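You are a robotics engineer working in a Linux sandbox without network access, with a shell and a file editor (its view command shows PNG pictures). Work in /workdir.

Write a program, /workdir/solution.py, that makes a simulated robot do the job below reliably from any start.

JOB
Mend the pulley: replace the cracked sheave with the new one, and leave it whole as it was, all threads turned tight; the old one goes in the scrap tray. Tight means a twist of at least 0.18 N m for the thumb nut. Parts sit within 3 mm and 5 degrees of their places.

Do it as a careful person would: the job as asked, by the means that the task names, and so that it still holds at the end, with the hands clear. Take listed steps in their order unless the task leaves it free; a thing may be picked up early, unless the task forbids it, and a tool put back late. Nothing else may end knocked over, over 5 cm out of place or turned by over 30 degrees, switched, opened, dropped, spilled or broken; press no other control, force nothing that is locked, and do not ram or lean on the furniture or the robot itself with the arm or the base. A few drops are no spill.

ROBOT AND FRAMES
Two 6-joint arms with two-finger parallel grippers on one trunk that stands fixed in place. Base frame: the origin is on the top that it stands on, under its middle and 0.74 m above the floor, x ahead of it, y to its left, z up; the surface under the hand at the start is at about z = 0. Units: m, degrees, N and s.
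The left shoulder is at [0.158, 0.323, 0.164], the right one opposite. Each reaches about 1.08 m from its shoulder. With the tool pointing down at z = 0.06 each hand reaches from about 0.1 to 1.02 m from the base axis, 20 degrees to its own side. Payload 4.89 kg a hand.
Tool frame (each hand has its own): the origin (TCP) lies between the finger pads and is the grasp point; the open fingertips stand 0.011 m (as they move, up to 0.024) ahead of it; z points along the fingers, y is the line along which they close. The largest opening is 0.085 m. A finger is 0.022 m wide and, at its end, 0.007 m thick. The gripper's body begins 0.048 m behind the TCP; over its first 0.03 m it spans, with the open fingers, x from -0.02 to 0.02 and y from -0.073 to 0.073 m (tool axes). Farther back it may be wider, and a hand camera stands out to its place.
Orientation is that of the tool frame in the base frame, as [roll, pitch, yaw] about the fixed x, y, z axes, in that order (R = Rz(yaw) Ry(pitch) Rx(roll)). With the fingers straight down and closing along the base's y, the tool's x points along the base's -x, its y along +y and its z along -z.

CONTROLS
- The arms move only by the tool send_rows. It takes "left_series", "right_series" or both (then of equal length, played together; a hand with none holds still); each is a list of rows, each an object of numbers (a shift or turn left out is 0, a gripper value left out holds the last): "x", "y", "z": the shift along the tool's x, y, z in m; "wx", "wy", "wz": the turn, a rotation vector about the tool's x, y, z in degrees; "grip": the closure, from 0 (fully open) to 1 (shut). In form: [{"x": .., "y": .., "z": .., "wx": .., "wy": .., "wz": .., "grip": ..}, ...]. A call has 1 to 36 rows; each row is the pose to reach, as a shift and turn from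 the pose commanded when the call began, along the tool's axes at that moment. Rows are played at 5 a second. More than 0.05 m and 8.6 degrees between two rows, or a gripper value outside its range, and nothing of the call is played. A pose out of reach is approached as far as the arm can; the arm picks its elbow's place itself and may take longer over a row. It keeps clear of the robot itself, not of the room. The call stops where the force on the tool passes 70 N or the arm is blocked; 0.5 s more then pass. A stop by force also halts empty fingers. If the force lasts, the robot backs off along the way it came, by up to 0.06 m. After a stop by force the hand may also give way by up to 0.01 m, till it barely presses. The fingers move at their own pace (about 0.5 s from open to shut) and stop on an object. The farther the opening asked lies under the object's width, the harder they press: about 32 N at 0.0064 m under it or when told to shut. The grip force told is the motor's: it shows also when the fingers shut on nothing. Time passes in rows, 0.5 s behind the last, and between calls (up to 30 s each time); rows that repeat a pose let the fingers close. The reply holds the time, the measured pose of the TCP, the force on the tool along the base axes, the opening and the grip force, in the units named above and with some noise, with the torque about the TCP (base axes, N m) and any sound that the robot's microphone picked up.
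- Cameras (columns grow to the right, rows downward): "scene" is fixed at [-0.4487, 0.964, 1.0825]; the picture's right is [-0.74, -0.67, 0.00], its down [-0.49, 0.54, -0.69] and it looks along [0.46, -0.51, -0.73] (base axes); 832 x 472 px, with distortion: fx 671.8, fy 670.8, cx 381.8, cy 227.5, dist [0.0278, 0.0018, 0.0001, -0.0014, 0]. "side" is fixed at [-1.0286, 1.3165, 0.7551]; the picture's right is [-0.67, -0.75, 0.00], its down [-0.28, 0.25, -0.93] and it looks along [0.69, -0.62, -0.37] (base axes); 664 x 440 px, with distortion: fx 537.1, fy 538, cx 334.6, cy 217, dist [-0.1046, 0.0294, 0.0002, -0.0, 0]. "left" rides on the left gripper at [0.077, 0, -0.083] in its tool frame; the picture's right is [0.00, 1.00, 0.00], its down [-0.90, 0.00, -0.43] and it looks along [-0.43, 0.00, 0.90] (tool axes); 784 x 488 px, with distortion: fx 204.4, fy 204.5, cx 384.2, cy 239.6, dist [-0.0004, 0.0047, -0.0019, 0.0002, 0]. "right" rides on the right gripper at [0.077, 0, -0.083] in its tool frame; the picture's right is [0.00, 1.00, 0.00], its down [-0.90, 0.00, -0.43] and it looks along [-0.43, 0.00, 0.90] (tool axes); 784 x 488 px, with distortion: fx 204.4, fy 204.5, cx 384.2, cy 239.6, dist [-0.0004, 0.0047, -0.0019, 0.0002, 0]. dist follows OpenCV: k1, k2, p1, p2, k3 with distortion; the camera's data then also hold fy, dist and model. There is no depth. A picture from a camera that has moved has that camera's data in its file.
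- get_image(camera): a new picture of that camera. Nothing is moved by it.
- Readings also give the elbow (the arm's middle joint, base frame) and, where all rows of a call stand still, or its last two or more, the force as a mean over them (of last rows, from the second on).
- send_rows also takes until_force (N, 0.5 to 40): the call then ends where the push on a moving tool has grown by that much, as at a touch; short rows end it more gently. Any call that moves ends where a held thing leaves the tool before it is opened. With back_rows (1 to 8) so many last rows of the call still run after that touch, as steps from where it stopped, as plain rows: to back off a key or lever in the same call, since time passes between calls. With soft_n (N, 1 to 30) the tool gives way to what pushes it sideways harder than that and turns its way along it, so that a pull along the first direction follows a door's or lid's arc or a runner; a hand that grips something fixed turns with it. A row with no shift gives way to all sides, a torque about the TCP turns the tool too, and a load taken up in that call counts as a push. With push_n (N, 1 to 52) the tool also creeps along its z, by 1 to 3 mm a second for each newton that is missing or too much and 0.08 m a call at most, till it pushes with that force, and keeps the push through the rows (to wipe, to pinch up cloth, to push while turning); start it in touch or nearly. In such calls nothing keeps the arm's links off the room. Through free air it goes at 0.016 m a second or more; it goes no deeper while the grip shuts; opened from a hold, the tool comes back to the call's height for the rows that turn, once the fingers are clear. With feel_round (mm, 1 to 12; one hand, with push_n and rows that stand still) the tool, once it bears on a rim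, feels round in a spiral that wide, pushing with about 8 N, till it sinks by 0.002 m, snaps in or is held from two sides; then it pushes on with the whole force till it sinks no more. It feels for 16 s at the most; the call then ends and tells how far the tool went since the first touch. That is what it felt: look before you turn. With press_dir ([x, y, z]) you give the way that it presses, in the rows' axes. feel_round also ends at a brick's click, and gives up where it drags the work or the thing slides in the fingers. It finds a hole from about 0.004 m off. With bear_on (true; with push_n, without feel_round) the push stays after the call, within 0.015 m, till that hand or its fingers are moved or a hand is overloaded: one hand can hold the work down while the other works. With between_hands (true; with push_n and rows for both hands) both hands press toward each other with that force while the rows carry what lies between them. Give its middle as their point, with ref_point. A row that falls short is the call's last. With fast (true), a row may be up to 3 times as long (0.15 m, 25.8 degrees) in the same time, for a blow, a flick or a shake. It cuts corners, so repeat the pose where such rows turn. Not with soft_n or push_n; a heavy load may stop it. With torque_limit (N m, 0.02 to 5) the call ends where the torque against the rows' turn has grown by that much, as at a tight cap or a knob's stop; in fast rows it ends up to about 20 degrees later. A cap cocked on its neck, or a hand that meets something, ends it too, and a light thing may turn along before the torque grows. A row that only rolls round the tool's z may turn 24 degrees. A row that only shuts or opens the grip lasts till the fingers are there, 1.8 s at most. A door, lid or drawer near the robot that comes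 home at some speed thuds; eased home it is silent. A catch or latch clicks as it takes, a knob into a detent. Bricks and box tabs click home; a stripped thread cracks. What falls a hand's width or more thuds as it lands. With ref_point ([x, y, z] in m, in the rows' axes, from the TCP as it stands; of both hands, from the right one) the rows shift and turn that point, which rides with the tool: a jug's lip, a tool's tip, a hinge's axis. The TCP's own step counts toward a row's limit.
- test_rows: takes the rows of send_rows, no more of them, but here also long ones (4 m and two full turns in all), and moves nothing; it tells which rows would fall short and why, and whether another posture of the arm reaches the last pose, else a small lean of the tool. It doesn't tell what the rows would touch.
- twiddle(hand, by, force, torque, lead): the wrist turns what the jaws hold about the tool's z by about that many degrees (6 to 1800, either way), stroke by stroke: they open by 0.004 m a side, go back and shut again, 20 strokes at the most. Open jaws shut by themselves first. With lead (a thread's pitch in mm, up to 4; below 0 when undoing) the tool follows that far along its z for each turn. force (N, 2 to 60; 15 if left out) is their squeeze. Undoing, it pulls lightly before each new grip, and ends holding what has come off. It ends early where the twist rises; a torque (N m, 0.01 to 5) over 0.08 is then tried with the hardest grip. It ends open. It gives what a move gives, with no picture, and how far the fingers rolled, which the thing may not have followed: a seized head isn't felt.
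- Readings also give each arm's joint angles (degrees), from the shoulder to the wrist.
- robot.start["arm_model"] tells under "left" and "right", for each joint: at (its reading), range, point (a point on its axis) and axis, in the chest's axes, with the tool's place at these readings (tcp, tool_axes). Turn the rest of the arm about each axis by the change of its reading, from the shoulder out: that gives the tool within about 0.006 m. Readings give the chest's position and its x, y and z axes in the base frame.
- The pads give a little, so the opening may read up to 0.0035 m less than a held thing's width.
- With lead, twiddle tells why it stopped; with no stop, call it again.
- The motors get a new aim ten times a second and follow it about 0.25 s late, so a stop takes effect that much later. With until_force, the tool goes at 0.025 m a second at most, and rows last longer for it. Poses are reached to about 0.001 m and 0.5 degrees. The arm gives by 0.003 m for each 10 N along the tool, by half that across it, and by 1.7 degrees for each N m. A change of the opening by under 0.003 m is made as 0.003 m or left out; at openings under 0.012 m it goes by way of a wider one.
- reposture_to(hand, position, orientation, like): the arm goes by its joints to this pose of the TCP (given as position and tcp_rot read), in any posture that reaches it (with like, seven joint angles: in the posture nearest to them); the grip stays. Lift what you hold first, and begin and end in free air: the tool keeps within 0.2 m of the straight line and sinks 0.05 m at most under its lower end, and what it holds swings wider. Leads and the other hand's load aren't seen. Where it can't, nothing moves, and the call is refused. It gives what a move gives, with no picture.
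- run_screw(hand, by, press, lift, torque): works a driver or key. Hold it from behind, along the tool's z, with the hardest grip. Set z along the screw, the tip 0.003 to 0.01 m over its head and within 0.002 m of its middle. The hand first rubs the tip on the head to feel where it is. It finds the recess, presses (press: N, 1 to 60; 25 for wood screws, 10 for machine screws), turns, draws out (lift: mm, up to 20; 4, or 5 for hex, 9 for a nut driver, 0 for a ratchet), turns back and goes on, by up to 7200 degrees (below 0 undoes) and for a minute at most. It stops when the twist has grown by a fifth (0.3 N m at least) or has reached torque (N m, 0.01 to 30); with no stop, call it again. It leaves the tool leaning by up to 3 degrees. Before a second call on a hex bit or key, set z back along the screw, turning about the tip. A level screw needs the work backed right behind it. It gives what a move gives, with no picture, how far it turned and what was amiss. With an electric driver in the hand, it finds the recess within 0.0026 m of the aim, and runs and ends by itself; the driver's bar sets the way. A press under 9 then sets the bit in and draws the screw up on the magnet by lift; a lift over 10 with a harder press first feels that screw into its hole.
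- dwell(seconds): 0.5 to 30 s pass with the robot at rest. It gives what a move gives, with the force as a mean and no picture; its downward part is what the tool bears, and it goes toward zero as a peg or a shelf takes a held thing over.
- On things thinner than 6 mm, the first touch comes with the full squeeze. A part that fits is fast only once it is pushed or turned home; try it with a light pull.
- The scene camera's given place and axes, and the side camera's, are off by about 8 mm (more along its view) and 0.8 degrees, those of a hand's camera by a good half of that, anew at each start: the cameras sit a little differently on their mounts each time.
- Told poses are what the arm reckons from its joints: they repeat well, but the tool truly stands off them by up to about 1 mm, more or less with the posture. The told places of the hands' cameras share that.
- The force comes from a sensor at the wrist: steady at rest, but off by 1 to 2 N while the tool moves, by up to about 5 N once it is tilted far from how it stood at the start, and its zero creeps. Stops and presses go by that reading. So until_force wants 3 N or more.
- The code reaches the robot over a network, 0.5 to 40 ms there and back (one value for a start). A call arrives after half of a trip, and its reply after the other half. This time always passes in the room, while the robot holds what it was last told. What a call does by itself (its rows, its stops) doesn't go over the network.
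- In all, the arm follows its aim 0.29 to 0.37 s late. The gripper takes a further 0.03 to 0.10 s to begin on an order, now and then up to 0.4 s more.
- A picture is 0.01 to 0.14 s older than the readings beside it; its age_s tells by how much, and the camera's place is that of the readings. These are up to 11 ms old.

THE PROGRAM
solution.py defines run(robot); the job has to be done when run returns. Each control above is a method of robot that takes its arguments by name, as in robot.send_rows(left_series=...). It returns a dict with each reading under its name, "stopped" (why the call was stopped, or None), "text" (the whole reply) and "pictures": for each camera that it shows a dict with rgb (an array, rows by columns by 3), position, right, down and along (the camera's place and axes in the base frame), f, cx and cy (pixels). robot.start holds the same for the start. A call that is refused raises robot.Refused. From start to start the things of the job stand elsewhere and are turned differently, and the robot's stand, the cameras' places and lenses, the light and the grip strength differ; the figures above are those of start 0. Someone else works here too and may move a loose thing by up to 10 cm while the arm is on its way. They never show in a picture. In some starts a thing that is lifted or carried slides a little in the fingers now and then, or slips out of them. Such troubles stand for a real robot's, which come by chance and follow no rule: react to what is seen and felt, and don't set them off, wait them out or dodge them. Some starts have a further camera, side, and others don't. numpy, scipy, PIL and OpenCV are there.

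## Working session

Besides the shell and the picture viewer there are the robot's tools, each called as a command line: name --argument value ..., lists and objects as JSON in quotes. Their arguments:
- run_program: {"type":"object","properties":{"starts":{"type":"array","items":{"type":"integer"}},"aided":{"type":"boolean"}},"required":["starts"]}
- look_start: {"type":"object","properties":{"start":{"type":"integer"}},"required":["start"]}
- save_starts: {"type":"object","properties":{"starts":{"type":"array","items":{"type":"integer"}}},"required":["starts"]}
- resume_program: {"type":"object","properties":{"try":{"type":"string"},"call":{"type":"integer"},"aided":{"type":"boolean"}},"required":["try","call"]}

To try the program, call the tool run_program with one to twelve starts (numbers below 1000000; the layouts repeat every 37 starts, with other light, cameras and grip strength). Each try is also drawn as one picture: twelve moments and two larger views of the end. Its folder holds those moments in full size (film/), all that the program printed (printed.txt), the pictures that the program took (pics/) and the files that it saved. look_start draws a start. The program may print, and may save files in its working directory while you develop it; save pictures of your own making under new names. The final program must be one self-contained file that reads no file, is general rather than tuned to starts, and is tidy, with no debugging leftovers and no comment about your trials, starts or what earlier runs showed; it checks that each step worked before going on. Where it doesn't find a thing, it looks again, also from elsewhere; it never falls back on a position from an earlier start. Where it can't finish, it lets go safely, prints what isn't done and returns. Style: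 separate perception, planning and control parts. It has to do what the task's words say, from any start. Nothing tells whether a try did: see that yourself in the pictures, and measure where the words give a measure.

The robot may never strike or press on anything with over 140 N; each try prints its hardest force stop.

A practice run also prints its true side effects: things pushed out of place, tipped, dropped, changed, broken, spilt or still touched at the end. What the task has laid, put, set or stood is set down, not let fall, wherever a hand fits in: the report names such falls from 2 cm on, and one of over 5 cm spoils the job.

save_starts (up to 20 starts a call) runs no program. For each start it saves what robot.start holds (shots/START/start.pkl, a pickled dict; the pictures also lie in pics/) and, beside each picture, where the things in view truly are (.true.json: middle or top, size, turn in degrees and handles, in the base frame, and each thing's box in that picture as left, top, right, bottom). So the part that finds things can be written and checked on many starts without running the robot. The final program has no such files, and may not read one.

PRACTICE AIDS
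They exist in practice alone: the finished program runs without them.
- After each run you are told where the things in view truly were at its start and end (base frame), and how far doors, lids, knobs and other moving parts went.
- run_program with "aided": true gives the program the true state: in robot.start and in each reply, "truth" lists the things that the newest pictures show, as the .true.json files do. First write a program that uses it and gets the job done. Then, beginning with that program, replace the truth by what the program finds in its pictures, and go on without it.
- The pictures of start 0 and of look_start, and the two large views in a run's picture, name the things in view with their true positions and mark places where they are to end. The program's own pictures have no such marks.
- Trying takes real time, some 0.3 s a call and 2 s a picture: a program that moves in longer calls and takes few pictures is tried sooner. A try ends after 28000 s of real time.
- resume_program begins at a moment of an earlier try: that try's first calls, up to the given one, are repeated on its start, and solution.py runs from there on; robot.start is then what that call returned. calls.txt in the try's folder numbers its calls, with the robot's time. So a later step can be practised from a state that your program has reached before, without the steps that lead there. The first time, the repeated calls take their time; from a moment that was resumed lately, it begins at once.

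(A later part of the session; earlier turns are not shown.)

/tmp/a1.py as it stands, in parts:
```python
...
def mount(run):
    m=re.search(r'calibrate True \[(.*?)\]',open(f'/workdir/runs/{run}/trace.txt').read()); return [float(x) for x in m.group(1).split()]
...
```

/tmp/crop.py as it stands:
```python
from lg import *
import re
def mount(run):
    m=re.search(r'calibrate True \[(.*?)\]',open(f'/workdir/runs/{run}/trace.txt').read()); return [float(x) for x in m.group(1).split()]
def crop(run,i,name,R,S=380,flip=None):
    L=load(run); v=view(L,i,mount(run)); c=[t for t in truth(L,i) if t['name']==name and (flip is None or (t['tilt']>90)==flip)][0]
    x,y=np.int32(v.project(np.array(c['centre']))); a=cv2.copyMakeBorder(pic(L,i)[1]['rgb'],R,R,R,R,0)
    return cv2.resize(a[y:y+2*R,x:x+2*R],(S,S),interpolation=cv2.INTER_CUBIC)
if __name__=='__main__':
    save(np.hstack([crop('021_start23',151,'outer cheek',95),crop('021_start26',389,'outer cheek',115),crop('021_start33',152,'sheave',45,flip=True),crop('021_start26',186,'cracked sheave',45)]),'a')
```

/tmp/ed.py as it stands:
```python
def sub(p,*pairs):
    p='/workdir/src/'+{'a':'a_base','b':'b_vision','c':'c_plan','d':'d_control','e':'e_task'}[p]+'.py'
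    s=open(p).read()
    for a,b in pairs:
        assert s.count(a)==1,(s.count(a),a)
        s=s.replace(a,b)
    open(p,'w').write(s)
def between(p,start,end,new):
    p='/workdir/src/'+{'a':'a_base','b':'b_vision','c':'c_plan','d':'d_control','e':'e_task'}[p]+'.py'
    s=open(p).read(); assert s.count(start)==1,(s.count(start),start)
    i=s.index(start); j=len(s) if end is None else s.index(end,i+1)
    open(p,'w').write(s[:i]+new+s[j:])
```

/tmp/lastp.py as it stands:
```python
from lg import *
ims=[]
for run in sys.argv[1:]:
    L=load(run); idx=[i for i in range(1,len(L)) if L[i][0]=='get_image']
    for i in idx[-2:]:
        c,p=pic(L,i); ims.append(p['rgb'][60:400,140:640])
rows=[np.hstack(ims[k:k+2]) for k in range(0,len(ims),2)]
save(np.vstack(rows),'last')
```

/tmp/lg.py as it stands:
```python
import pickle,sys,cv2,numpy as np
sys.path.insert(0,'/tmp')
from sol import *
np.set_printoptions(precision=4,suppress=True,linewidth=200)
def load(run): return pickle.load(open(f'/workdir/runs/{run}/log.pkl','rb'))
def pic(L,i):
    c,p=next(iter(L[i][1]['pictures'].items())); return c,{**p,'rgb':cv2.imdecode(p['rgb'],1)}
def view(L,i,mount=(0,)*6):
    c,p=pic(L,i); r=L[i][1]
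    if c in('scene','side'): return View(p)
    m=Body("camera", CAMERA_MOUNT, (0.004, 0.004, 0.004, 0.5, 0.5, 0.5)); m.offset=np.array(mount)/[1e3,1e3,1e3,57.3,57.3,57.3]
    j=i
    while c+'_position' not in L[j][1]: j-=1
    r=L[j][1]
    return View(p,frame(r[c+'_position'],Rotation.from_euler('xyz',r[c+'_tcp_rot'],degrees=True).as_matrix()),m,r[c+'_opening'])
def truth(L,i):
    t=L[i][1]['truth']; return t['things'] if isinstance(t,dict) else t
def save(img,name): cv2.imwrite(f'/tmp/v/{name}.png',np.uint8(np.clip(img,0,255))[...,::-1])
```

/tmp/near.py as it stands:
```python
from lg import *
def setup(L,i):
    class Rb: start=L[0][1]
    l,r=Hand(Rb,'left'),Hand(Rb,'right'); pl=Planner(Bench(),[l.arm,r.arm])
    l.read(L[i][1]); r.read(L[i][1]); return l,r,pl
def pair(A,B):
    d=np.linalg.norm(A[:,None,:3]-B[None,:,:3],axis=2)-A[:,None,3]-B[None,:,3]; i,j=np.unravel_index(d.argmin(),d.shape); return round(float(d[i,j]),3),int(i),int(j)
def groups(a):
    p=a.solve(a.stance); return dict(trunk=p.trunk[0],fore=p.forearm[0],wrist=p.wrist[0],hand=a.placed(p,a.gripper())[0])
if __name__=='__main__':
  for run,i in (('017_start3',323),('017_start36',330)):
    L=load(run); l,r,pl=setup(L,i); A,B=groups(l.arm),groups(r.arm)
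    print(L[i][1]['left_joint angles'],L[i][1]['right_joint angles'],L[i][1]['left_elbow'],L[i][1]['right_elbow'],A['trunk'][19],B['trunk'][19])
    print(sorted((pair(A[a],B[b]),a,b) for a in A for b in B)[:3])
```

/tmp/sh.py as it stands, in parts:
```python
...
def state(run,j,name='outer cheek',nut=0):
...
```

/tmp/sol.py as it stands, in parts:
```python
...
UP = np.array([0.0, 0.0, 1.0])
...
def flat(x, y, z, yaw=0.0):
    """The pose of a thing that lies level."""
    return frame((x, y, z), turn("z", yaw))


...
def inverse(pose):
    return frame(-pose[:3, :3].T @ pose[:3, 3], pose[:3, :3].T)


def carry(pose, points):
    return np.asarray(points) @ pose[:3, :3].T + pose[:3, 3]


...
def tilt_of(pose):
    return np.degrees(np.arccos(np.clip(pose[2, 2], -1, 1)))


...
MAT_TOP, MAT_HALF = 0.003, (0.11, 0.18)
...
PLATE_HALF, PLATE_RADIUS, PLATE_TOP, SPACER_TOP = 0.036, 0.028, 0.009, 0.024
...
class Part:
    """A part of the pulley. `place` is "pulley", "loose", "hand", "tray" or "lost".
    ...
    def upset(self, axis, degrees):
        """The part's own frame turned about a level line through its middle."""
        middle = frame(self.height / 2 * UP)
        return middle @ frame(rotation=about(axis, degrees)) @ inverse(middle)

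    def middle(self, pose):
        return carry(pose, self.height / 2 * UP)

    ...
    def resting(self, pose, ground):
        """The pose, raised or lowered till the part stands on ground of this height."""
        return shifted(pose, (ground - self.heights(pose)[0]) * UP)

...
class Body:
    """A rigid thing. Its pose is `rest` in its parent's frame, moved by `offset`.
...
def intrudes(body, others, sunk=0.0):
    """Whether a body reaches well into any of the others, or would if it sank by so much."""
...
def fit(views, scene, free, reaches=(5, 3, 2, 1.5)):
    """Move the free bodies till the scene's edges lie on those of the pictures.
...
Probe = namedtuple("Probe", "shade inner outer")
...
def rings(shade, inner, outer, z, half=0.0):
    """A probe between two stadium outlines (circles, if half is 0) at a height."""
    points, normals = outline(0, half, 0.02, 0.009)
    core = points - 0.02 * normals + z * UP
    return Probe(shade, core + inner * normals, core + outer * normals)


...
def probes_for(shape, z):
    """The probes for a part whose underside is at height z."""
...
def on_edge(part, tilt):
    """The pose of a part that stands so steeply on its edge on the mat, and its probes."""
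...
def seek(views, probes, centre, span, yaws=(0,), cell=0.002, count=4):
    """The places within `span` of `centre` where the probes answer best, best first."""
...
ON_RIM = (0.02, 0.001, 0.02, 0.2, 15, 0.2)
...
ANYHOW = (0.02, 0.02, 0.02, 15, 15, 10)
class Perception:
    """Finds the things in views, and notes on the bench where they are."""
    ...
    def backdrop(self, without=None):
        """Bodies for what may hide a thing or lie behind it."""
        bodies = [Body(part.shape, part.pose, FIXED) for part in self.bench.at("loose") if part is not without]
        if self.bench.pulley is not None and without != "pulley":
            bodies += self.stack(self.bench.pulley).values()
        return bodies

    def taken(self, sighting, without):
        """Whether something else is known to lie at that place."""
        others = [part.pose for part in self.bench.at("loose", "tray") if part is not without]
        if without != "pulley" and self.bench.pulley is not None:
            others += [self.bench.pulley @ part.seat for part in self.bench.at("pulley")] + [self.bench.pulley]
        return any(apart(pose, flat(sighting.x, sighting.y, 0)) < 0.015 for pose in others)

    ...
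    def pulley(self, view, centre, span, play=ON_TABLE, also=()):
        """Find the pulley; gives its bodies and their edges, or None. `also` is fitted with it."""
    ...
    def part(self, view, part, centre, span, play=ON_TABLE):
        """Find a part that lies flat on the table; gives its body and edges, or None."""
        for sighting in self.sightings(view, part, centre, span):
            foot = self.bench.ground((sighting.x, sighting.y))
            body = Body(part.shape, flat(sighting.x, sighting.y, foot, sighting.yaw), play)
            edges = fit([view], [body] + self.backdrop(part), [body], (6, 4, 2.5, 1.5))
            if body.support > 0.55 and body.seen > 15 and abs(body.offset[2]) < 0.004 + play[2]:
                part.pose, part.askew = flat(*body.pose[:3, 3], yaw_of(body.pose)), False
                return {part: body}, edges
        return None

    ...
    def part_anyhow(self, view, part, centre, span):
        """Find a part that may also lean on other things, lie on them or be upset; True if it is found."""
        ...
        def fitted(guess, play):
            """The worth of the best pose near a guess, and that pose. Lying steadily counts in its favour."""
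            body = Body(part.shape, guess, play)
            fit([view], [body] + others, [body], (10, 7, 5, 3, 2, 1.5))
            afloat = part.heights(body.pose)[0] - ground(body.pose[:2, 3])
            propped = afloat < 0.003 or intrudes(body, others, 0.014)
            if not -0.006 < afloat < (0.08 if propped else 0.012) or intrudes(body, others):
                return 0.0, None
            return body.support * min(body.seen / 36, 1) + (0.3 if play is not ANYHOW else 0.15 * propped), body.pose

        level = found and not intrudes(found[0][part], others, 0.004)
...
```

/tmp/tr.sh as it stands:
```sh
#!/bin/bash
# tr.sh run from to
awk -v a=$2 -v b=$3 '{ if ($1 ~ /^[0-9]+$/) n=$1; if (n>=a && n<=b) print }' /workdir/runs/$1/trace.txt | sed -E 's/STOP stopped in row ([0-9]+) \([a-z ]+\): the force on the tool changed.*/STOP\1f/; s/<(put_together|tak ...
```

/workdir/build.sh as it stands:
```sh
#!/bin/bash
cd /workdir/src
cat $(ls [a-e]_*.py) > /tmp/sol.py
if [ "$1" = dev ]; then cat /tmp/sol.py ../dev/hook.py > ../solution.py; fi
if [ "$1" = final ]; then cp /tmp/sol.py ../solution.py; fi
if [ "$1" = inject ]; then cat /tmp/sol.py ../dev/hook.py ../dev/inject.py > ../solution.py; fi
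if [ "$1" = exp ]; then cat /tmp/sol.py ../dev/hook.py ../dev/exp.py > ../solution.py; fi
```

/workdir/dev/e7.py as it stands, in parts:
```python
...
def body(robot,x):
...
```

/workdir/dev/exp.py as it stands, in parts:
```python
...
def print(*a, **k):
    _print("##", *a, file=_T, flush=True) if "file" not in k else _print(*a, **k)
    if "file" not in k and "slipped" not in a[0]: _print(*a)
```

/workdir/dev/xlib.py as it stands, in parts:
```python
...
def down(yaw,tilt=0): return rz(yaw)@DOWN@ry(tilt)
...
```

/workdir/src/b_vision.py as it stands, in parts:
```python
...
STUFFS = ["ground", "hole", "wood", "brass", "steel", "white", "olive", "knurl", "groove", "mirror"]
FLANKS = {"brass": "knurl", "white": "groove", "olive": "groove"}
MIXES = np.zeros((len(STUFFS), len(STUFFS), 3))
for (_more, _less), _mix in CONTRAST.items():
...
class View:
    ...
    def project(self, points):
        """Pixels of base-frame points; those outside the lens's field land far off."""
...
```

```bash
cd /tmp && bash tr.sh 025_start20 268 300 190 | grep -v "^[0-9]* r go\|sightings" | cut -c1-200 | head -24; echo; bash tr.sh 025_start33 278 325 190 | grep "ANYHOW\|Mishap\|    part" | head -24; python lastp.py 025_start20
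```

```text
269 r _throw<trial<_exp 1 t578 [0.2745,0.086,0.1168] q7 55.9 F [0.8,0.42,-0.25] Tz 0.0 op 0.0704  
## Mishap: the new sheave slipped from the fingers.
271 PIC right look<view_of<inspect<find_part
    part [   0.3326    0.1155    0.003  -122.9   ] sheav 0.85/20 e(26.6 39.5 -33.0)
273 PIC right look<reach_for<take<take
    part None None
    ANYHOW new sheave False False [0.333 0.116 0.01 ] tilt 0 | true [([0.265,0.093,0.029],90),([0.306,0.076,0.043],0)]
275 PIC right look<view_of<inspect<find_part
    part None None
    ANYHOW new sheave False False [0.333 0.116 0.01 ] tilt 0 | true [([0.265,0.093,0.029],90),([0.306,0.076,0.043],0)]
277 PIC right look<look_round<find_part<reach_for
    part None None
    ANYHOW new sheave False False [0.333 0.116 0.01 ] tilt 0 | true [([0.265,0.093,0.029],90),([0.306,0.076,0.043],0)]
279 PIC right look<look_round<find_part<reach_for
    part None None
    ANYHOW new sheave False False [0.333 0.116 0.01 ] tilt 0 | true [([0.265,0.093,0.029],90),([0.306,0.076,0.043],0)]
281 PIC right look<look_round<find_part<reach_for
    part [   0.3279    0.1127    0.003  -122.9   ] sheav 0.68/19 e(21.9 36.7 -33.0)
283 PIC right look<reach_for<take<take
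    part None None
    ANYHOW new sheave False False [0.328 0.113 0.01 ] tilt 0 | true [([0.265,0.093,0.029],90),([0.306,0.076,0.043],0)]
285 PIC right look<view_of<inspect<find_part
    part None None
    ANYHOW new sheave False False [0.328 0.113 0.01 ] tilt 0 | true [([0.265,0.093,0.029],90),([0.306,0.076,0.043],0)]

## Mishap: the new sheave slipped from the fingers.
    part [   0.3192    0.2137    0.003  -115.7002] sheav 0.56/18 e(-6.8 48.7 -33.0)
    ANYHOW new sheave True True [0.246 0.185 0.019] tilt 23 | true [([0.245,0.184,0.02],155)]
    part None None
    ANYHOW new sheave True True [0.246 0.181 0.026] tilt 12 | true [([0.245,0.184,0.02],155)]
    part None None
    ANYHOW new sheave True True [0.246 0.183 0.021] tilt 24 | true [([0.245,0.184,0.02],155)]
    part None None
    ANYHOW new sheave True True [0.246 0.182 0.023] tilt 9 | true [([0.245,0.184,0.02],155)]
    part None None
    ANYHOW new sheave True True [0.245 0.189 0.024] tilt 58 | true [([0.245,0.184,0.02],155)]
    part [   0.3233    0.2357    0.0029 -133.7913] sheav 0.57/21 e(-2.7 70.7 -33.1)
## Mishap: the new sheave isn't where it was seen.
    part [   0.3251    0.2123    0.003  -133.7913] sheav 0.70/23 e(-0.9 47.3 -33.0)
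    ANYHOW new sheave True True [0.246 0.184 0.018] tilt 23 | true [([0.245,0.184,0.02],155)]
    part None None
    ANYHOW new sheave True True [0.246 0.182 0.023] tilt 8 | true [([0.245,0.184,0.02],155)]
    part None None
    ANYHOW new sheave True True [0.246 0.185 0.019] tilt 23 | true [([0.245,0.184,0.02],155)]
    part None None
    ANYHOW new sheave True True [0.246 0.182 0.024] tilt 12 | true [([0.245,0.184,0.02],155)]
    part None None
    ANYHOW new sheave True True [0.245 0.189 0.024] tilt 57 | true [([0.245,0.184,0.02],155)]
## Mishap: the new sheave isn't where it was seen.
```

View /tmp/v/last.png

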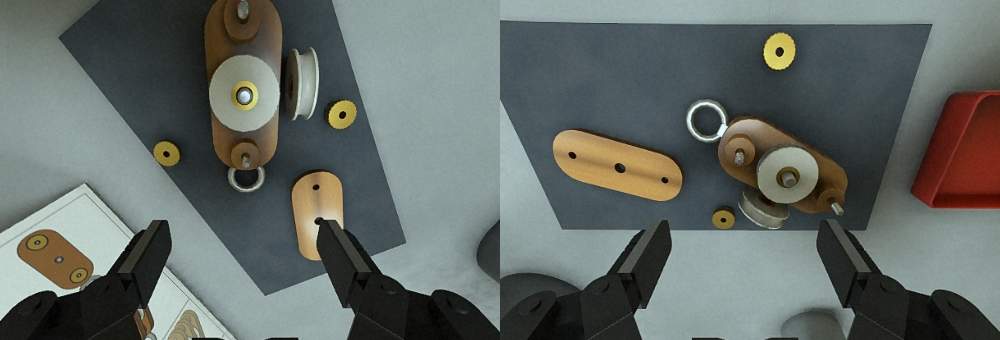

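```bash
cd /workdir/runs && python - <<'E'
import re,glob,collections,numpy as np
D=collections.defaultdict(list)
for f in glob.glob('0[12][0-9]_start*/trace.txt'):
    if int(f[:3])<17: continue
    for l in open(f):
        m=re.match(r'\s+part \[.*?\] (\w+) ([\d.]+)/(\d+) e\(([-\d.]+) ([-\d.]+)',l)
        if m: D[m[1],np.hypot(float(m[4]),float(m[5]))>15].append((int(m[3]),float(m[2])))
for k in sorted(D):
    a=np.array(D[k]); print(k,len(a),'seen',np.percentile(a[:,0],[0,1,5,50,100]),'support',np.round(np.percentile(a[:,1],[0,1,5,50,100]),2), sorted(D[k])[:25] if k[1] else sorted(D[k])[:6])
E
sed -n '/^def fit/,/^def /p' /workdir/src/b_vision.py | head -70
```

```text
('cheek', np.False_) 187 seen [ 39.    94.06 153.3  228.   260.  ] support [0.56 0.58 0.63 0.94 1.  ] [(39, 0.56), (76, 0.59), (97, 0.91), (112, 0.62), (116, 0.62), (146, 0.84)]
('cheek', np.True_) 19 seen [18.   18.18 18.9  28.   76.  ] support [0.56 0.56 0.57 0.71 1.  ] [(18, 0.83), (19, 0.58), (19, 0.68), (20, 0.75), (23, 0.61), (25, 0.56), (25, 0.6), (25, 1.0), (28, 0.71), (28, 1.0), (28, 1.0), (29, 0.79), (29, 0.93), (30, 0.57), (35, 0.83), (36, 0.64), (52, 0.67), (61, 0.75), (76, 0.63)]
('crack', np.False_) 5 seen [118.   118.04 118.2  124.   126.  ] support [0.9  0.9  0.9  0.92 0.99] [(118, 0.99), (119, 0.98), (124, 0.92), (126, 0.9), (126, 0.92)]
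('middl', np.False_) 50 seen [126.   150.99 189.3  238.5  252.  ] support [0.56 0.58 0.7  0.94 0.99] [(126, 0.56), (177, 0.71), (183, 0.69), (197, 0.61), (211, 0.93), (221, 0.97)]
('nut', np.False_) 133 seen [37.   41.32 46.   61.   65.  ] support [0.56 0.61 0.77 0.96 1.  ] [(37, 0.78), (41, 1.0), (42, 0.86), (42, 0.93), (43, 0.93), (44, 0.86)]
('sheav', np.False_) 339 seen [ 93.    97.14 100.   142.   182.  ] support [0.6  0.63 0.72 0.92 1.  ] [(93, 0.86), (95, 1.0), (95, 1.0), (96, 1.0), (99, 0.67), (99, 0.74)]
('sheav', np.True_) 11 seen [18. 18. 18. 21. 31.] support [0.56 0.56 0.56 0.68 0.89] [(18, 0.56), (18, 0.56), (19, 0.68), (19, 0.89), (20, 0.85), (21, 0.57), (23, 0.61), (23, 0.7), (24, 0.71), (24, 0.75), (31, 0.61)]
def fit(views, scene, free, reaches=(5, 3, 2, 1.5)):
    """Move the free bodies till the scene's edges lie on those of the pictures.

    Leaves in each body how many edge points were in sight and the share of them found.
    """
    moving = [body for body in scene if any(link in free for link in body.chain())]
    for reach in reaches:
        matches = [match_edges(view, body, scene, reach) for view in views for body in moving]
        for spread in (reach, reach / 2, reach / 2):
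            refine(matches, free, spread)
    for body in moving:
        found = np.concatenate([(np.abs(misfit(e)) < 0.9) & (e.weights > 0.1) for e in matches if e.body is body])
        body.seen, body.support = len(found), found.sum() / max(len(found), 1)
    return matches


# ---- Seeking things anywhere in a picture --------------------------------------------

# A shade of the picture is greater at the inner points than at the outer ones.
Probe = namedtuple("Probe", "shade inner outer")
Sighting = namedtuple("Sighting", "score x y yaw")


def shades(view):
```

```bash
cd /tmp && sed -n '/^def match_edges/,/^def misfit/p' /workdir/src/b_vision.py | head -24; sed -n '/^def shades/,/^def probes_for/p' /workdir/src/b_vision.py; grep -n "def backdrop" -A12 /workdir/src/b_vision.py
```

```text
def match_edges(view, body, scene, reach):
    """Find the body's visible edges in the picture, up to `reach` pixels from where they are due."""
    eye, pose = view.pose[:3, 3], body.pose
    pixel_size = np.linalg.norm(eye - pose[:3, 3]) / view.focal[0]
    own, tangents, outward = contour(body, eye, 2.0 * pixel_size)
    points, tangents, outward = carry(pose, own), tangents @ pose[:3, :3].T, outward @ pose[:3, :3].T
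    sight = points - eye
    across = np.cross(sight, tangents)
    across *= (np.sign((across * outward).sum(1)) / (np.linalg.norm(across, axis=1) + 1e-12))[:, None]
    across *= np.linalg.norm(sight, axis=1)[:, None] / view.focal[0]
    probes = np.vstack([points + k * across for k in (-1.2, -0.2, 0.2, 1.2)])
    stuff, depth = (a.reshape(4, -1) for a in first_hit(scene, eye, probes))
    mixes = MIXES[stuff[1], stuff[2]]
    due = view.project(points)
    along = view.project(points + 1e-4 * tangents) - due
    along /= np.linalg.norm(along, axis=1)[:, None] + 1e-12
    normals = along[:, ::-1] * (1, -1)
    normals *= np.sign((normals * (view.project(points + across) - due)).sum(1))[:, None]
    keep = ((stuff[0] == stuff[1]) & (stuff[2] == stuff[3]) & mixes.any(1)
            & (depth[1:3].min(0) > 0.985) & (depth[1] < 1.05))
    keep &= view.shows(due[:, None] + normals[:, None] * np.array([[-2.0], [2.0]])).all(1)
    own, due, along, normals, mixes = (a[keep] for a in (own, due, along, normals, mixes))
    if not len(own):
        return Edges(view, body, own, normals, due, np.zeros(0))
def shades(view):
    """Four measures of each pixel, scaled so that a clear edge is a step of one or more."""
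    red, green, blue = np.moveaxis(cv2.GaussianBlur(view.image, (0, 0), 0.7), 2, 0)
    total, light = red + green + blue + 40, np.log(green + blue + 20) / 0.22
    return {"warm": np.clip(np.minimum(red - blue, 3.5 * (green - blue)) / total, 0, 0.3) / 0.13,
            "red": np.clip((red + blue - 2 * green) / total, 0, 0.4) / 0.2,
            "light": light, "dark": -light}


def rings(shade, inner, outer, z, half=0.0):
    """A probe between two stadium outlines (circles, if half is 0) at a height."""
    points, normals = outline(0, half, 0.02, 0.009)
    core = points - 0.02 * normals + z * UP
    return Probe(shade, core + inner * normals, core + outer * normals)


def border(shade, corners, gap, sides=range(4)):
    """A probe across the sides of a flat four-sided figure."""
    corners = np.array(corners, float)
    inner, outer = [], []
    for i in sides:
        a, b, c = (corners[(i + k) % 4] for k in range(3))
        inward = gap * (c - b) / np.linalg.norm(c - b)
        points = np.linspace(a, b, 14)[1:-1]
        inner.append(points + inward)
        outer.append(points - inward)
    return Probe(shade, np.vstack(inner), np.vstack(outer))


def oblong(half, z):
    return [(sx * half[0], sy * half[1], z) for sx, sy in ((-1, -1), (-1, 1), (1, 1), (1, -1))]


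def probes_for(shape, z):
434:    def backdrop(self, without=None):
435-        """Bodies for what may hide a thing or lie behind it."""
436-        bodies = [Body(part.shape, part.pose, FIXED) for part in self.bench.at("loose") if part is not without]
437-        if self.bench.pulley is not None and without != "pulley":
438-            bodies += self.stack(self.bench.pulley).values()
439-        return bodies
440-
441-    def taken(self, sighting, without):
442-        """Whether something else is known to lie at that place."""
443-        others = [part.pose for part in self.bench.at("loose", "tray") if part is not without]
444-        if without != "pulley" and self.bench.pulley is not None:
445-            others += [self.bench.pulley @ part.seat for part in self.bench.at("pulley")] + [self.bench.pulley]
446-        return any(apart(pose, flat(sighting.x, sighting.y, 0)) < 0.015 for pose in others)
```

```bash
cd /tmp && cat > e17.py <<'E'
from ed import *
sub('b',('''# ---- Seeking things anywhere''','''def exposure(view, body, part):
    """The length of the edges of a fitted part that were in sight, over the length of its rim."""
    step = 2.0 * np.linalg.norm(view.pose[:3, 3] - body.pose[:3, 3]) / view.focal[0]
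    return body.seen * step / (np.pi * part.width + 4 * PLATE_HALF * part.is_plate)


# ---- Seeking things anywhere'''),
("body.support > 0.55 and body.seen > 15 and abs(","body.support > 0.55 and exposure(view, body, part) > 0.45 and abs("),
('''            return body.support * min(body.seen / 36, 1) + (0.3 if play is not ANYHOW else 0.15 * propped), body.pose
''','''            steadiness = 0.15 * propped if play is ANYHOW else 0.3
            return body.support * min(exposure(view, body, part) / 0.7, 1) + steadiness, body.pose
'''))
E
python e17.py; cd /workdir; ./build.sh exp; cd /tmp; cat > rim.py <<'E'
from sh import *
import sol
def on_edge2(mode):
    def f(part,tilt):
        pose,probes=orig(part,tilt)
        if tilt==90 and part.shape!='nut' and mode:
            xs=np.linspace(-1,1,7)*(PLATE_HALF if part.is_plate else .012); top=MAT_TOP+part.width-.002
            inner=np.array([(x,s*.003,top) for x in xs for s in(-1,1)]); outer=np.array([(x,s*.013,top) for x in xs for s in(-1,1)])
            bar=Probe('light' if part.shape=='sheave' else 'warm',inner,outer)
            probes=[bar] if mode==1 else probes+[bar]*len(probes)
        return pose,probes
    return f
orig=sol.on_edge
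for run,name,step in (('025_start20','sheave',1),('025_start35','sheave',1),('024_start35','outer cheek',1),('024_start20','outer cheek',6))[int(sys.argv[1])::2]:
    L=load(run); js=[i for i in range(1,len(L)) if L[i][0]=='get_image' and 'right' in L[i][1]['pictures'] and any(t['name']==name and 80<t['tilt']<100 for t in truth(L,i))][::step]
    for mode in (0,1,2):
        sol.on_edge=on_edge2(mode); res=[]
        for j in js:
            t=[t for t in truth(L,j) if t['name']==name and 80<t['tilt']<100][0]
            try: l,r,pl,p=state(run,j)
            except Exception: continue
            if name=='sheave':
                p=pl.bench.spare; p.place='lost'; p.fallen=True; p.askew=False; p.pose=flat(*t['centre'][:2],0)
                Perception(pl.bench).part_anyhow(view(L,j,mount(run)),p,p.pose[:2,3],.1)
            res.append('%d:%.0f/%.0f'%(j,tilt_of(p.pose),1e3*np.linalg.norm(p.middle(p.pose)-t['centre'])))
        print(run,mode,*res,flush=True)
E
python rim.py 0 > r0.txt & python rim.py 1 > r1.txt; wait; cat r0.txt r1.txt
```

```text
025_start20 0 271:0/22 273:0/22 275:0/22 277:0/22 279:0/22 281:0/22 283:0/22 285:0/22 287:0/22
025_start20 1 271:0/22 273:0/22 275:0/22 277:0/22 279:0/22 281:0/22 283:0/22 285:0/22 287:0/22
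025_start20 2 271:0/22 273:0/22 275:0/22 277:0/22 279:0/22 281:0/22 283:0/22 285:0/22 287:0/22
024_start35 0 269:0/26 271:90/7 279:90/1
024_start35 1 269:0/26 271:90/1 279:90/1
024_start35 2 269:0/26 271:90/1 279:90/1
025_start35 0 241:0/22 243:0/22 245:0/22 247:64/11 249:0/22 251:53/10 253:0/22
025_start35 1 241:0/22 243:90/2 245:90/1 247:64/11 249:90/2 251:90/2 253:90/2
025_start35 2 241:0/22 243:90/2 245:90/1 247:64/11 249:90/2 251:90/2 253:90/2
024_start20 0 141:90/1 172:0/27 190:0/27 224:90/2 256:90/2 289:90/2 329:90/1 373:90/1 408:90/1 438:90/2 472:90/1
024_start20 1 141:90/1 172:0/27 190:90/1 224:90/2 256:90/3 289:90/2 329:90/1 373:90/1 408:90/1 438:90/2 472:90/1
024_start20 2 141:90/1 172:0/27 190:90/1 224:90/2 256:90/2 289:90/2 329:90/1 373:90/1 408:90/1 438:90/2 472:90/1
```

```bash
cd /tmp && cat > e18.py <<'E'
from ed import *
between('b','def on_edge(part, tilt):','MAT_PROBES =','''def on_edge(part, tilt):
    """The pose of a part that stands so steeply on its edge on the mat, and its probes."""
    pose, top = part.resting(part.upset((1, 0, 0), tilt), MAT_TOP), MAT_TOP + part.width - 0.003
    if part.shape == "nut":
        return pose, [rings("warm", 0.003, 0.019, top)]
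    if tilt == 90:
        ridge = np.linspace(-1, 1, 7) * (PLATE_HALF if part.is_plate else 0.012)
        inner, outer = (np.array([(x, y, top) for x in ridge for y in (-aside, aside)]) for aside in (0.003, 0.013))
        return pose, [Probe("light" if part.shape == "sheave" else "warm", inner, outer)]
    posed = [(probe.shade, carry(pose, probe.inner), carry(pose, probe.outer)) for probe in probes_for(part.shape, 0)]
    for _, *both in posed:
        for points in both:
            points[:, 2] = np.round(points[:, 2] / 0.005) * 0.005
    return pose, [Probe(*probe) for probe in posed]


''')
E
python e18.py; cd /workdir; ./build.sh exp; cd /tmp; cat > rim2.py <<'E'
from sh import *
import sol
run='025_start20'; L=load(run)
for j in (271,273,275,277,279,281,283,285,287):
    l,r,pl,p=state(run,j); b=pl.bench; P=Perception(b); v=view(L,j,mount(run)); p=b.spare; p.place='lost'
    t=[t for t in truth(L,j) if t['name']=='sheave' and t['tilt']>80][0]; c=np.array(t['centre'])
    pose,probes=on_edge(p,90); S=seek([v],probes,c[:2],.1,range(0,360,5),count=5); others=P.backdrop(p)
    out=[]
    for k,s in enumerate(S):
        if np.hypot(s.x-c[0],s.y-c[1])<.012:
            body=Body(p.shape,flat(s.x,s.y,0,s.yaw)@pose,ON_RIM); fit([v],[body]+others,[body],(10,7,5,3,2,1.5))
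            out.append('#%d %.2f taken %s sup %.2f exp %.2f intr %s err %.0f'%(k,s.score,P.taken(s,p),body.support,exposure(v,body,p),intrudes(body,others),1e3*np.linalg.norm(p.middle(body.pose)-c)))
    print(j,[round(s.score,2) for s in S],out, np.round(b.pulley[:2,3],3))
E
python rim2.py
```

```text
271 [1.0, 0.97, 0.96, 0.93, 0.89] ['#0 1.00 taken False sup 0.43 exp 1.18 intr False err 2'] [0.306 0.076]
273 [1.0, 0.97, 0.94, 0.85, 0.8] ['#0 1.00 taken False sup 0.38 exp 1.29 intr False err 2'] [0.306 0.076]
275 [1.0, 0.92, 0.87, 0.84, 0.83] ['#0 1.00 taken False sup 0.39 exp 1.30 intr False err 2'] [0.306 0.076]
277 [1.0, 0.99, 0.95, 0.95, 0.92] [] [0.306 0.076]
279 [1.0, 0.97, 0.93, 0.89, 0.88] ['#0 1.00 taken False sup 0.42 exp 1.38 intr False err 2'] [0.306 0.076]
281 [0.99, 0.92, 0.9, 0.89, 0.84] ['#0 0.99 taken False sup 0.00 exp 0.00 intr False err 0'] [0.306 0.076]
283 [1.0, 0.93, 0.91, 0.83, 0.8] ['#0 1.00 taken False sup 0.30 exp 1.37 intr False err 6'] [0.306 0.076]
285 [1.0, 0.93, 0.87, 0.85, 0.84] ['#0 1.00 taken False sup 0.42 exp 1.26 intr False err 2'] [0.306 0.076]
287 [0.99, 0.99, 0.96, 0.96, 0.92] [] [0.306 0.076]
```

```bash
cd /tmp && sed -n '/^def first_hit/,/^def intrudes/p' /workdir/src/b_vision.py; sed -n '/^def contour/,/^def match_edges/p' /workdir/src/b_vision.py | head -36; python - <<'E'
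from crop import *
run='025_start20';L=load(run);ims=[]
for i in (279,285,273):
    v=view(L,i,mount(run)); c=[t for t in truth(L,i) if t['name']=='sheave' and t['tilt']>80][0]
    x,y=np.int32(v.project(np.array(c['centre'])));R=45; a=cv2.copyMakeBorder(pic(L,i)[1]['rgb'],R,R,R,R,0); ims.append(cv2.resize(a[y:y+2*R,x:x+2*R],(360,360),interpolation=cv2.INTER_CUBIC))
save(np.hstack(ims),'a')
E
```

```text
def first_hit(bodies, eye, targets):
    """The stuff that is seen toward each target, and its depth (1 is at the target)."""
    depth, stuff = np.full(len(targets), np.inf), np.zeros(len(targets), int)
    for body in bodies:
        back = inverse(body.pose)
        own_eye = carry(back, eye)
        rays = carry(back, targets) - own_eye
        for solid in body.solids:
            entry = entry_depth(solid, own_eye, rays)
            hit = (entry < depth) & (entry > 0)
            depth[hit], stuff[hit] = entry[hit], STUFFS.index(solid.stuff)
            spot = own_eye + rays * np.where(hit, entry, 0)[:, None]
            on_face = hit & ((spot[:, 2] > solid.top - 1e-5) | (spot[:, 2] < solid.bottom + 1e-5))
            if solid.stuff == "brass" and abs(back[2, 2]) < 0.6:
                stuff[on_face] = STUFFS.index("ground")  # on its rim, a nut mirrors the table in its faces
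            elif solid.stuff in FLANKS:
                stuff[hit & ~on_face] = STUFFS.index(FLANKS[solid.stuff])
            for x, radius, inside in solid.marks:
                stuff[on_face & (np.hypot(spot[:, 0] - x, spot[:, 1]) < radius)] = STUFFS.index(inside)
    return stuff, depth


def intrudes(body, others, sunk=0.0):
def contour(body, eye, step):
    """Points of a body's silhouettes and marks in its frame, with tangents and normals."""
    eye = carry(inverse(body.pose), eye)
    pieces = []
    for solid in body.solids:
        points, normals = outline(solid.x, solid.half, solid.radius, step)
        facing = ((eye - points) * normals).sum(1) > 0
        for z, side in ((solid.top, 1), (solid.bottom, -1)):
            in_sight = side * (eye[2] - z) > 0
            seen = facing | in_sight
            pieces.append((points[seen] + z * UP, np.cross(UP, normals[seen]), normals[seen] + side * UP))
            for x, radius, _ in solid.marks * bool(in_sight):
                ring, outward = outline(x, 0, radius, step)
                pieces.append((ring + z * UP, np.cross(UP, outward), outward))
        toward = eye[:2] - (solid.x, 0)
        if not solid.half and np.hypot(*toward) > 3 * solid.radius:
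            heights = np.arange(solid.bottom + step, solid.top - step / 2, step)
            for side in (-1, 1):
                angle = np.arctan2(*toward[::-1]) + side * np.arccos(solid.radius / np.hypot(*toward))
                normal = np.array([np.cos(angle), np.sin(angle), 0])
                points = (solid.x, 0, 0) + solid.radius * normal + np.outer(heights, UP)
                pieces.append((points, np.tile(UP, (len(points), 1)), np.tile(normal, (len(points), 1))))
    return [np.vstack(column) for column in zip(*pieces)]


Edges = namedtuple("Edges", "view body points normals pixels weights")


def match_edges(view, body, scene, reach):
```

View /tmp/v/a.png

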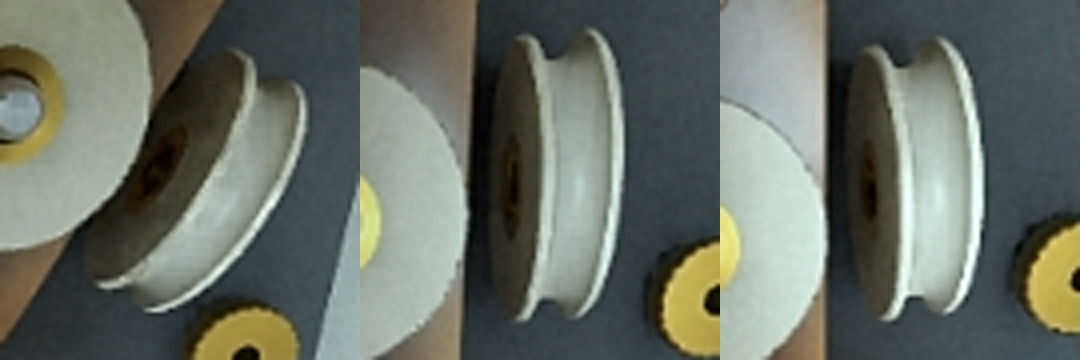

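```bash
cd /tmp && grep -n "^FLANKS" /workdir/src/b_vision.py && cat > e19.py <<'E'
from ed import *
sub('b',('''            if solid.stuff == "brass" and abs(back[2, 2]) < 0.6:
                stuff[on_face] = STUFFS.index("ground")  # on its rim, a nut mirrors the table in its faces
''','''            if abs(back[2, 2]) < DIM_FACES.get(solid.stuff, 0):
                stuff[on_face] = STUFFS.index("ground")
'''),('\nFLANKS = ','''
# On its rim a nut mirrors the table and a sheave's faces are in shade: from this cosine of the tilt down.
DIM_FACES = {"brass": 0.6, "white": 0.3, "olive": 0.3}
FLANKS = '''))
E
python e19.py; cd /workdir; ./build.sh exp; grep -n -B6 -A3 "^DIM_FACES" src/b_vision.py; cd /tmp; python rim2.py; sed -i 's/for mode in (0,1,2)/for mode in (0,)/' rim.py;  python rim.py 0 > r0.txt & python rim.py 1 > r1.txt; wait; cat r0.txt r1.txt
```

```text
23:FLANKS = {"brass": "knurl", "white": "groove", "olive": "groove"}
18-    ("white", "ground"): BRIGHT, ("white", "wood"): (0.0, 0.2, 1.0), ("white", "olive"): BRIGHT,
19-    ("olive", "ground"): (0.0, 1.6, -1.6),
20-    ("brass", "knurl"): (0.0, 1.0, -0.3), ("white", "groove"): BRIGHT,
21-}
22-STUFFS = ["ground", "hole", "wood", "brass", "steel", "white", "olive", "knurl", "groove", "mirror"]
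23-# On its rim a nut mirrors the table and a sheave's faces are in shade: from this cosine of the tilt down.
24:DIM_FACES = {"brass": 0.6, "white": 0.3, "olive": 0.3}
25-FLANKS = {"brass": "knurl", "white": "groove", "olive": "groove"}
26-MIXES = np.zeros((len(STUFFS), len(STUFFS), 3))
27-for (_more, _less), _mix in CONTRAST.items():
271 [1.0, 0.97, 0.96, 0.93, 0.89] ['#0 1.00 taken False sup 0.74 exp 0.97 intr False err 0'] [0.306 0.076]
273 [1.0, 0.97, 0.94, 0.85, 0.8] ['#0 1.00 taken False sup 0.78 exp 1.12 intr False err 1'] [0.306 0.076]
275 [1.0, 0.92, 0.87, 0.84, 0.83] ['#0 1.00 taken False sup 0.70 exp 1.16 intr False err 1'] [0.306 0.076]
277 [1.0, 0.99, 0.95, 0.95, 0.92] [] [0.306 0.076]
279 [1.0, 0.97, 0.93, 0.89, 0.88] ['#0 1.00 taken False sup 0.82 exp 1.38 intr False err 1'] [0.306 0.076]
281 [0.99, 0.92, 0.9, 0.89, 0.84] ['#0 0.99 taken False sup 0.99 exp 0.88 intr False err 1'] [0.306 0.076]
283 [1.0, 0.93, 0.91, 0.83, 0.8] ['#0 1.00 taken False sup 0.72 exp 1.31 intr False err 1'] [0.306 0.076]
285 [1.0, 0.93, 0.87, 0.85, 0.84] ['#0 1.00 taken False sup 0.74 exp 1.12 intr False err 1'] [0.306 0.076]
287 [0.99, 0.99, 0.96, 0.96, 0.92] [] [0.306 0.076]
025_start20 0 271:90/0 273:90/1 275:90/1 277:90/1 279:90/1 281:90/1 283:90/1 285:90/1 287:90/1
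024_start35 0 269:0/26 271:90/1 279:90/1
025_start35 0 241:90/0 243:90/1 245:90/0 247:90/1 249:90/1 251:90/1 253:90/1
024_start20 0 141:90/1 172:0/27 190:90/1 224:90/2 256:90/3 289:90/2 329:90/1 373:90/1 408:90/1 438:90/2 472:90/1
```

```bash
cd /tmp && cat > fp.py <<'E'
from sh import *
import collections
rng=np.random.default_rng(0); n=collections.Counter()
for run in sys.argv[1:]:
    L=load(run); js=[i for i in range(1,60) if L[i][0]=='get_image' and 'right' in L[i][1]['pictures']]
    for j in js[:9]:
        T=truth(L,j)
        if sum(t['name']=='thumb nut' and t['centre'][2]>.05 for t in T)<2: continue
        try: l,r,pl,p=state(run,j)
        except Exception: continue
        b=pl.bench; p.place='pulley'; P=Perception(b); v=view(L,j,mount(run))
        if b.spare.pose is None and any(t['name']=='sheave' and t['centre'][2]<.015 for t in T): continue
        for shape in ('sheave','cracked sheave','cheek','middle plate','nut'):
            q=Part('x',shape,0,0,'lost'); q.fallen=True; q.pose=flat(*(b.pulley[:2,3]+rng.uniform(-.08,.08,2)),0); n[shape]+=1
            if P.part_anyhow(v,q,q.pose[:2,3],.12): print(run,j,shape,np.round(q.middle(inverse(b.pulley)@q.pose)*1e3),round(tilt_of(q.pose)),flush=True)
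print(n)
E
python fp.py 023_start0 023_start17 025_start11 > r0.txt & python fp.py 023_start30 023_start4 025_start33 > r1.txt; wait; cat r0.txt r1.txt
```

```text
023_start0 4 middle plate [-5. -3. 75.] 6
023_start17 5 nut [45.  5. 73.] 15
023_start17 34 sheave [-19.  83.  15.] 4
025_start11 5 cheek [-2.  4. 59.] 2
025_start11 5 nut [  67. -189.   10.] 90
025_start11 9 nut [-43.  -0.  68.] 1
025_start11 11 nut [ 125. -143.   10.] 90
025_start11 13 nut [-45.  -3.  72.] 14
025_start11 32 sheave [ -19. -166.   23.] 90
Counter({'sheave': 24, 'cracked sheave': 24, 'cheek': 24, 'middle plate': 24, 'nut': 24})
023_start30 5 sheave [ -36. -131.   23.] 90
023_start30 5 nut [44. -1. 72.] 15
023_start30 9 nut [-42.   0.  69.] 1
023_start30 15 nut [-44.  -2.  69.] 3
023_start4 9 nut [-41.   0.  69.] 1
025_start33 5 nut [-104. -204.   10.] 90
025_start33 9 nut [-42.  -2.  69.] 1
025_start33 13 nut [41. -2. 69.] 4
Counter({'sheave': 25, 'cracked sheave': 25, 'cheek': 25, 'middle plate': 25, 'nut': 25})
```

```bash
cd /tmp && cat > e20.py <<'E'
from ed import *
sub('b',('''(0.08 if propped else 0.012) or intrudes(body, others):
''','''(0.08 if propped else 0.012) or intrudes(body, others) or is_double(body, others):
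'''),('''def contour(body, eye, step):''','''def is_double(body, others):
    """Whether a body is one of the others over again, only taken to be a little nearer."""
    return any(other.solids[0].radius == body.solids[0].radius and angle_between_axes(other.pose, body.pose) < 25
               and np.linalg.norm(other.pose[:3, 3] - body.pose[:3, 3]) < 0.012 for other in others)


def contour(body, eye, step):'''.replace("angle_between_axes(other.pose, body.pose)","tilt_of(inverse(other.pose) @ body.pose)")))
E
python e20.py; cd /workdir; ./build.sh exp; cd /tmp; sed -i 's/^            steadiness = 0.15/            DBG.append((round(body.support,2),round(exposure(view,body,part),2),round(tilt_of(body.pose)),body.pose))\n&/; s/^UP = /DBG=[]\nUP = /' sol.py; sed -i 's/round(tilt_of(q.pose)),flush=True)/round(tilt_of(q.pose)),max([d[:3] for d in sol.DBG if np.linalg.norm(d[3][:3,3]-q.pose[:3,3])<1e-3],default=0),flush=True)/; s/^import collections/import collections,sol/' fp.py; sed -i "s/res.append('%d:%.0f\/%.0f'%(j,tilt_of(p.pose),1e3\*np.linalg.norm(p.middle(p.pose)-t\['centre'\])))/res.append(max([d[:2] for d in sol.DBG if np.linalg.norm(d[3][:3,3]-p.pose[:3,3])<1e-6],default=0))/" rim.py; (python fp.py 023_start0 023_start17 025_start11; python rim.py 0) > r0.txt & (python fp.py 023_start30 023_start4 025_start33; python rim.py 1) > r1.txt; wait; cat r0.txt r1.txt | sed 's/np.float64//g; s/[()]//g'; cat ta.py | head -30
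```

```text
023_start0 4 middle plate [-5. -3. 75.] 6 0.65, 1.24, 6
023_start17 5 nut [-45.   4.  74.] 10 1.0, 1.24, 10
025_start11 5 nut [  67. -189.   10.] 90 0.67, 1.33, 90
025_start11 9 nut [ 161. -144.   10.] 90 0.5, 0.88, 90
025_start11 11 nut [ 125. -143.   10.] 90 0.68, 0.71, 90
025_start11 32 sheave [ -19. -166.   23.] 90 0.47, 0.89, 90
Counter{'sheave': 24, 'cracked sheave': 24, 'cheek': 24, 'middle plate': 24, 'nut': 24}
025_start20 0 0.74, 0.97 0.78, 1.12 0.7, 1.16 0.82, 1.2 0.82, 1.38 0.99, 0.88 0.72, 1.31 0.74, 1.12 0.84, 1.24
024_start35 0 0 0.76, 0.64 0.96, 1.23
023_start30 5 sheave [ -36. -131.   23.] 90 0.48, 1.19, 90
023_start30 5 nut [74.  8. 13.] 90 1.0, 0.37, 90
023_start4 9 nut [ 39. -29.  13.] 90 1.0, 0.33, 90
025_start33 5 nut [-104. -204.   10.] 90 0.63, 1.22, 90
025_start33 9 nut [ -97. -166.   10.] 90 0.6, 0.71, 90
Counter{'sheave': 25, 'cracked sheave': 25, 'cheek': 25, 'middle plate': 25, 'nut': 25}
025_start35 0 1.0, 0.88 0.76, 0.94 0.72, 0.94 0.76, 1.11 0.89, 0.94 0.72, 1.33 0.88, 0.94
024_start20 0 0.91, 1.34 0 0.91, 0.88 0.82, 1.01 0.89, 1.05 0.9, 1.06 0.99, 1.09 0.99, 1.11 0.99, 1.09 0.92, 1.07 0.99, 1.07
# offline test of part_anyhow on nuts with the bench set from the truth
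import sys,glob,time
from lg import *
from crop import mount
from multiprocessing import Pool
def bench_from(T,me):
    b=Bench(); names={'outer cheek':[b.layers[3]],'middle plate':[b.layers[1]],'cracked sheave':[b.layers[0]],'sheave':[b.layers[2],b.spare],'thumb nut':[b.nuts[1]]}
    for p in b.parts: p.place='lost'
    b.mat=flat(*me['centre'][:2],0) if me['centre'][2]-(.013 if me['tilt']==90 else .0065)>.0015 else flat(9,9,0)
    for t in T:
        if t['name']=='pulley shell': b.pulley=flat(t['centre'][0],t['centre'][1],.003,t['yaw']+180)@frame((-.0205,0,0))
    for t in T:
        if t is not me and names.get(t['name']) and t['tilt']<3:
            p=names[t['name']].pop(); p.place='loose'; p.pose=flat(*t['centre'][:2],t['foot_top_z'][0],t['yaw'])
    return b
def job(d):
    run=d.split('/')[-1]; L=load(run); m=mount(run); out=[]; last=None
    for i,(n,r) in enumerate(L):
        if n!='get_image' or 'right' not in r['pictures'] or i<25: continue
        T=truth(L,i); v=None
        if r['right_opening']<.04 if 'right_opening' in r else False: continue
        if any(t['name'] in('outer cheek','middle plate','sheave','cracked sheave') and t['centre'][2]>.075 for t in T): continue
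        for t in T:
            if t['name']=='thumb nut' and t['centre'][2]<.02 and t['tilt'] in KINDS:
                v=v or view(L,i,m); c=np.array(t['centre']); d=np.linalg.norm(v.pose[:3,3]-c); px=v.project(c)
                ob=np.degrees(np.arccos((v.pose[2,3]-c[2])/d))
                if d>.225 or ob>65 or not v.shows((px+np.array([(x,y) for x in(-14,14) for y in(-14,14)]))[None]).all(): continue
                b=bench_from(T,t); e=Perception(b)
                if first_hit(e.backdrop(),v.pose[:3,3],c[None]+np.array([(x,y,0) for x in(-.012,.012) for y in (-.012,.012)]))[1].min()<1: continue
                p=b.nuts[0]; p.fallen=True; p.pose=flat(*(c[:2]+.01),0); t0=time.time()
```

```bash
cd /tmp && cat > e21.py <<'E'
from ed import *
between('b','def is_double(body, others):','def contour(','''def is_double(body, others):
    """Whether a body is one of the others over again, only taken to be a little nearer."""
    solid = body.solids[0]
    middle = solid.top / 2 * UP
    changes = [inverse(other.pose) @ body.pose for other in others if other.solids[0].radius == solid.radius]
    return any(tilt_of(change) < 25 and np.linalg.norm(carry(change, middle) - middle) < 0.0125 for change in changes)


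''')
sub('b',('''            if not -0.006 < afloat < (0.08 if propped else 0.012) or intrudes(body, others) or is_double(body, others):
                return 0.0, None
            steadiness = 0.15 * propped if play is ANYHOW else 0.3
            return body.support * min(exposure(view, body, part) / 0.7, 1) + steadiness, body.pose
''','''            exposed = exposure(view, body, part)
            if (not -0.006 < afloat < (0.08 if propped else 0.012) or intrudes(body, others) or is_double(body, others)
                    or exposed < 0.45 or play is ON_RIM and body.support < 0.69):
                return 0.0, None
            return body.support * min(exposed / 0.7, 1) + (0.15 * propped if play is ANYHOW else 0.3), body.pose
'''))
E
python e21.py; cd /workdir; ./build.sh exp; cd /tmp; python ta.py '021_start*' '(90,180)' | tail -25 | cut -c1-250; python ta.py '022_start*' '(90,180)' | tail -25 | cut -c1-250
```

```text
{90: (7, 0), 180: (14, 0)}
{90: (9, 1), 180: (14, 7)}
start17 103 180 5 0.2 True 0 [-0.3 -0.9 -0.3]  0.7
start17 107 180 4 0.18 False 0 [10.  10.  -3.5]  0.3
start35 88 180 9 0.17 False 0 [10.  10.  -0.5]  0.3
start35 100 180 12 0.17 True 0 [-1.5 -1.8 -0.4]  0.5
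start35 104 180 12 0.17 True 15 [-1.2 -5.2 10.8]  0.5
start35 152 90 19 0.21 True 90 [-4.3  1.5 -0.3] 92 0.6
_start9 96 180 12 0.19 False 0 [10.  10.  -3.5]  0.3
_start9 100 180 12 0.19 False 0 [10.  10.  -3.5]  0.3
```

```bash
cd /tmp; R=$(cd /workdir/runs; ls -d 025_start*); (python reg.py $(echo $R | tr ' ' '\n' | sed -n 1~2p) > r0.txt 2>&1 & python reg.py $(echo $R | tr ' ' '\n' | sed -n 2~2p) > r1.txt 2>&1; wait); cat r0.txt r1.txt
```

```text
025_start11 o0/4:1 o0/4:1 o0/4:2 o0/0:1 o26/26:1 o4/0:3 o0/0:1 o0/0:1 o0/0:1 o8/9:1 o9/9:1 n0/6:4 n6/6:1 n6/6:1
025_start23 !o83/59:5 o13/8:2 o12/8:1 o12/12:1 o12/12:1 o0/0:0 o63/62:1 o10/9:1 o10/9:1 o0/0:1 o21/22:1 o22/22:0 o6/7:1 o10/10:1
025_start33 o2/1:4 o0/0:1 o0/0:1 o0/0:2 o63/62:1 o6/6:1 o8/6:2 o0/0:3 o24/24:3 o0/4:3 o0/4:1 o63/63:1 o9/8:2 o0/8:1
025_start20 o58/58:1 o11/10:0 o11/10:1 o58/58:1 o11/10:1 o10/10:1 o11/11:2 o11/11:0 o0/0:1 o48/48:1 o10/9:1 o10/9:1 n0/0:0 n0/0:0
025_start26 o21/21:1 o0/0:3 o0/0:1 o0/0:1 o62/61:1 o11/11:1 o12/11:1 o12/12:1 o13/12:1 o0/0:1 !o12/14:7 o14/14:1 o61/60:0 o10/9:0
025_start35 o42/42:1 o7/7:2 o7/7:2 o10/10:1 o9/10:1 o0/0:1 o23/23:1 o19/18:1 o19/18:0 n90/90:1 n90/90:1 n56/57:1 n50/57:5 n55/57:2
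```

```bash
cd /tmp; cp sol_before.py sol.py; python ta.py '022_start*' '(90,180)' | tail -25 | cut -c1-250; cd /workdir; ./build.sh exp; cd /tmp; python - <<'E'
from crop import *
save(np.hstack([crop(r,i,'thumb nut',30,250,True) for r,i in (('022_start17',107),('022_start35',88),('022_start35',104),('022_start9',96))]),'a')
E
```

```text
{90: (9, 1), 180: (14, 7)}
start17 103 180 5 0.2 True 0 [-0.3 -0.9 -0.3]  0.7
start17 107 180 4 0.18 False 0 [10.  10.  -3.5]  0.4
start35 88 180 9 0.17 False 0 [10.  10.  -0.5]  0.3
start35 100 180 12 0.17 True 0 [-1.5 -1.8 -0.4]  0.5
start35 104 180 12 0.17 True 15 [-1.2 -5.2 10.8]  0.5
start35 152 90 19 0.21 True 90 [-4.3  1.5 -0.3] 92 0.7
_start9 96 180 12 0.19 False 0 [10.  10.  -3.5]  0.3
_start9 100 180 12 0.19 False 0 [10.  10.  -3.5]  0.3
```

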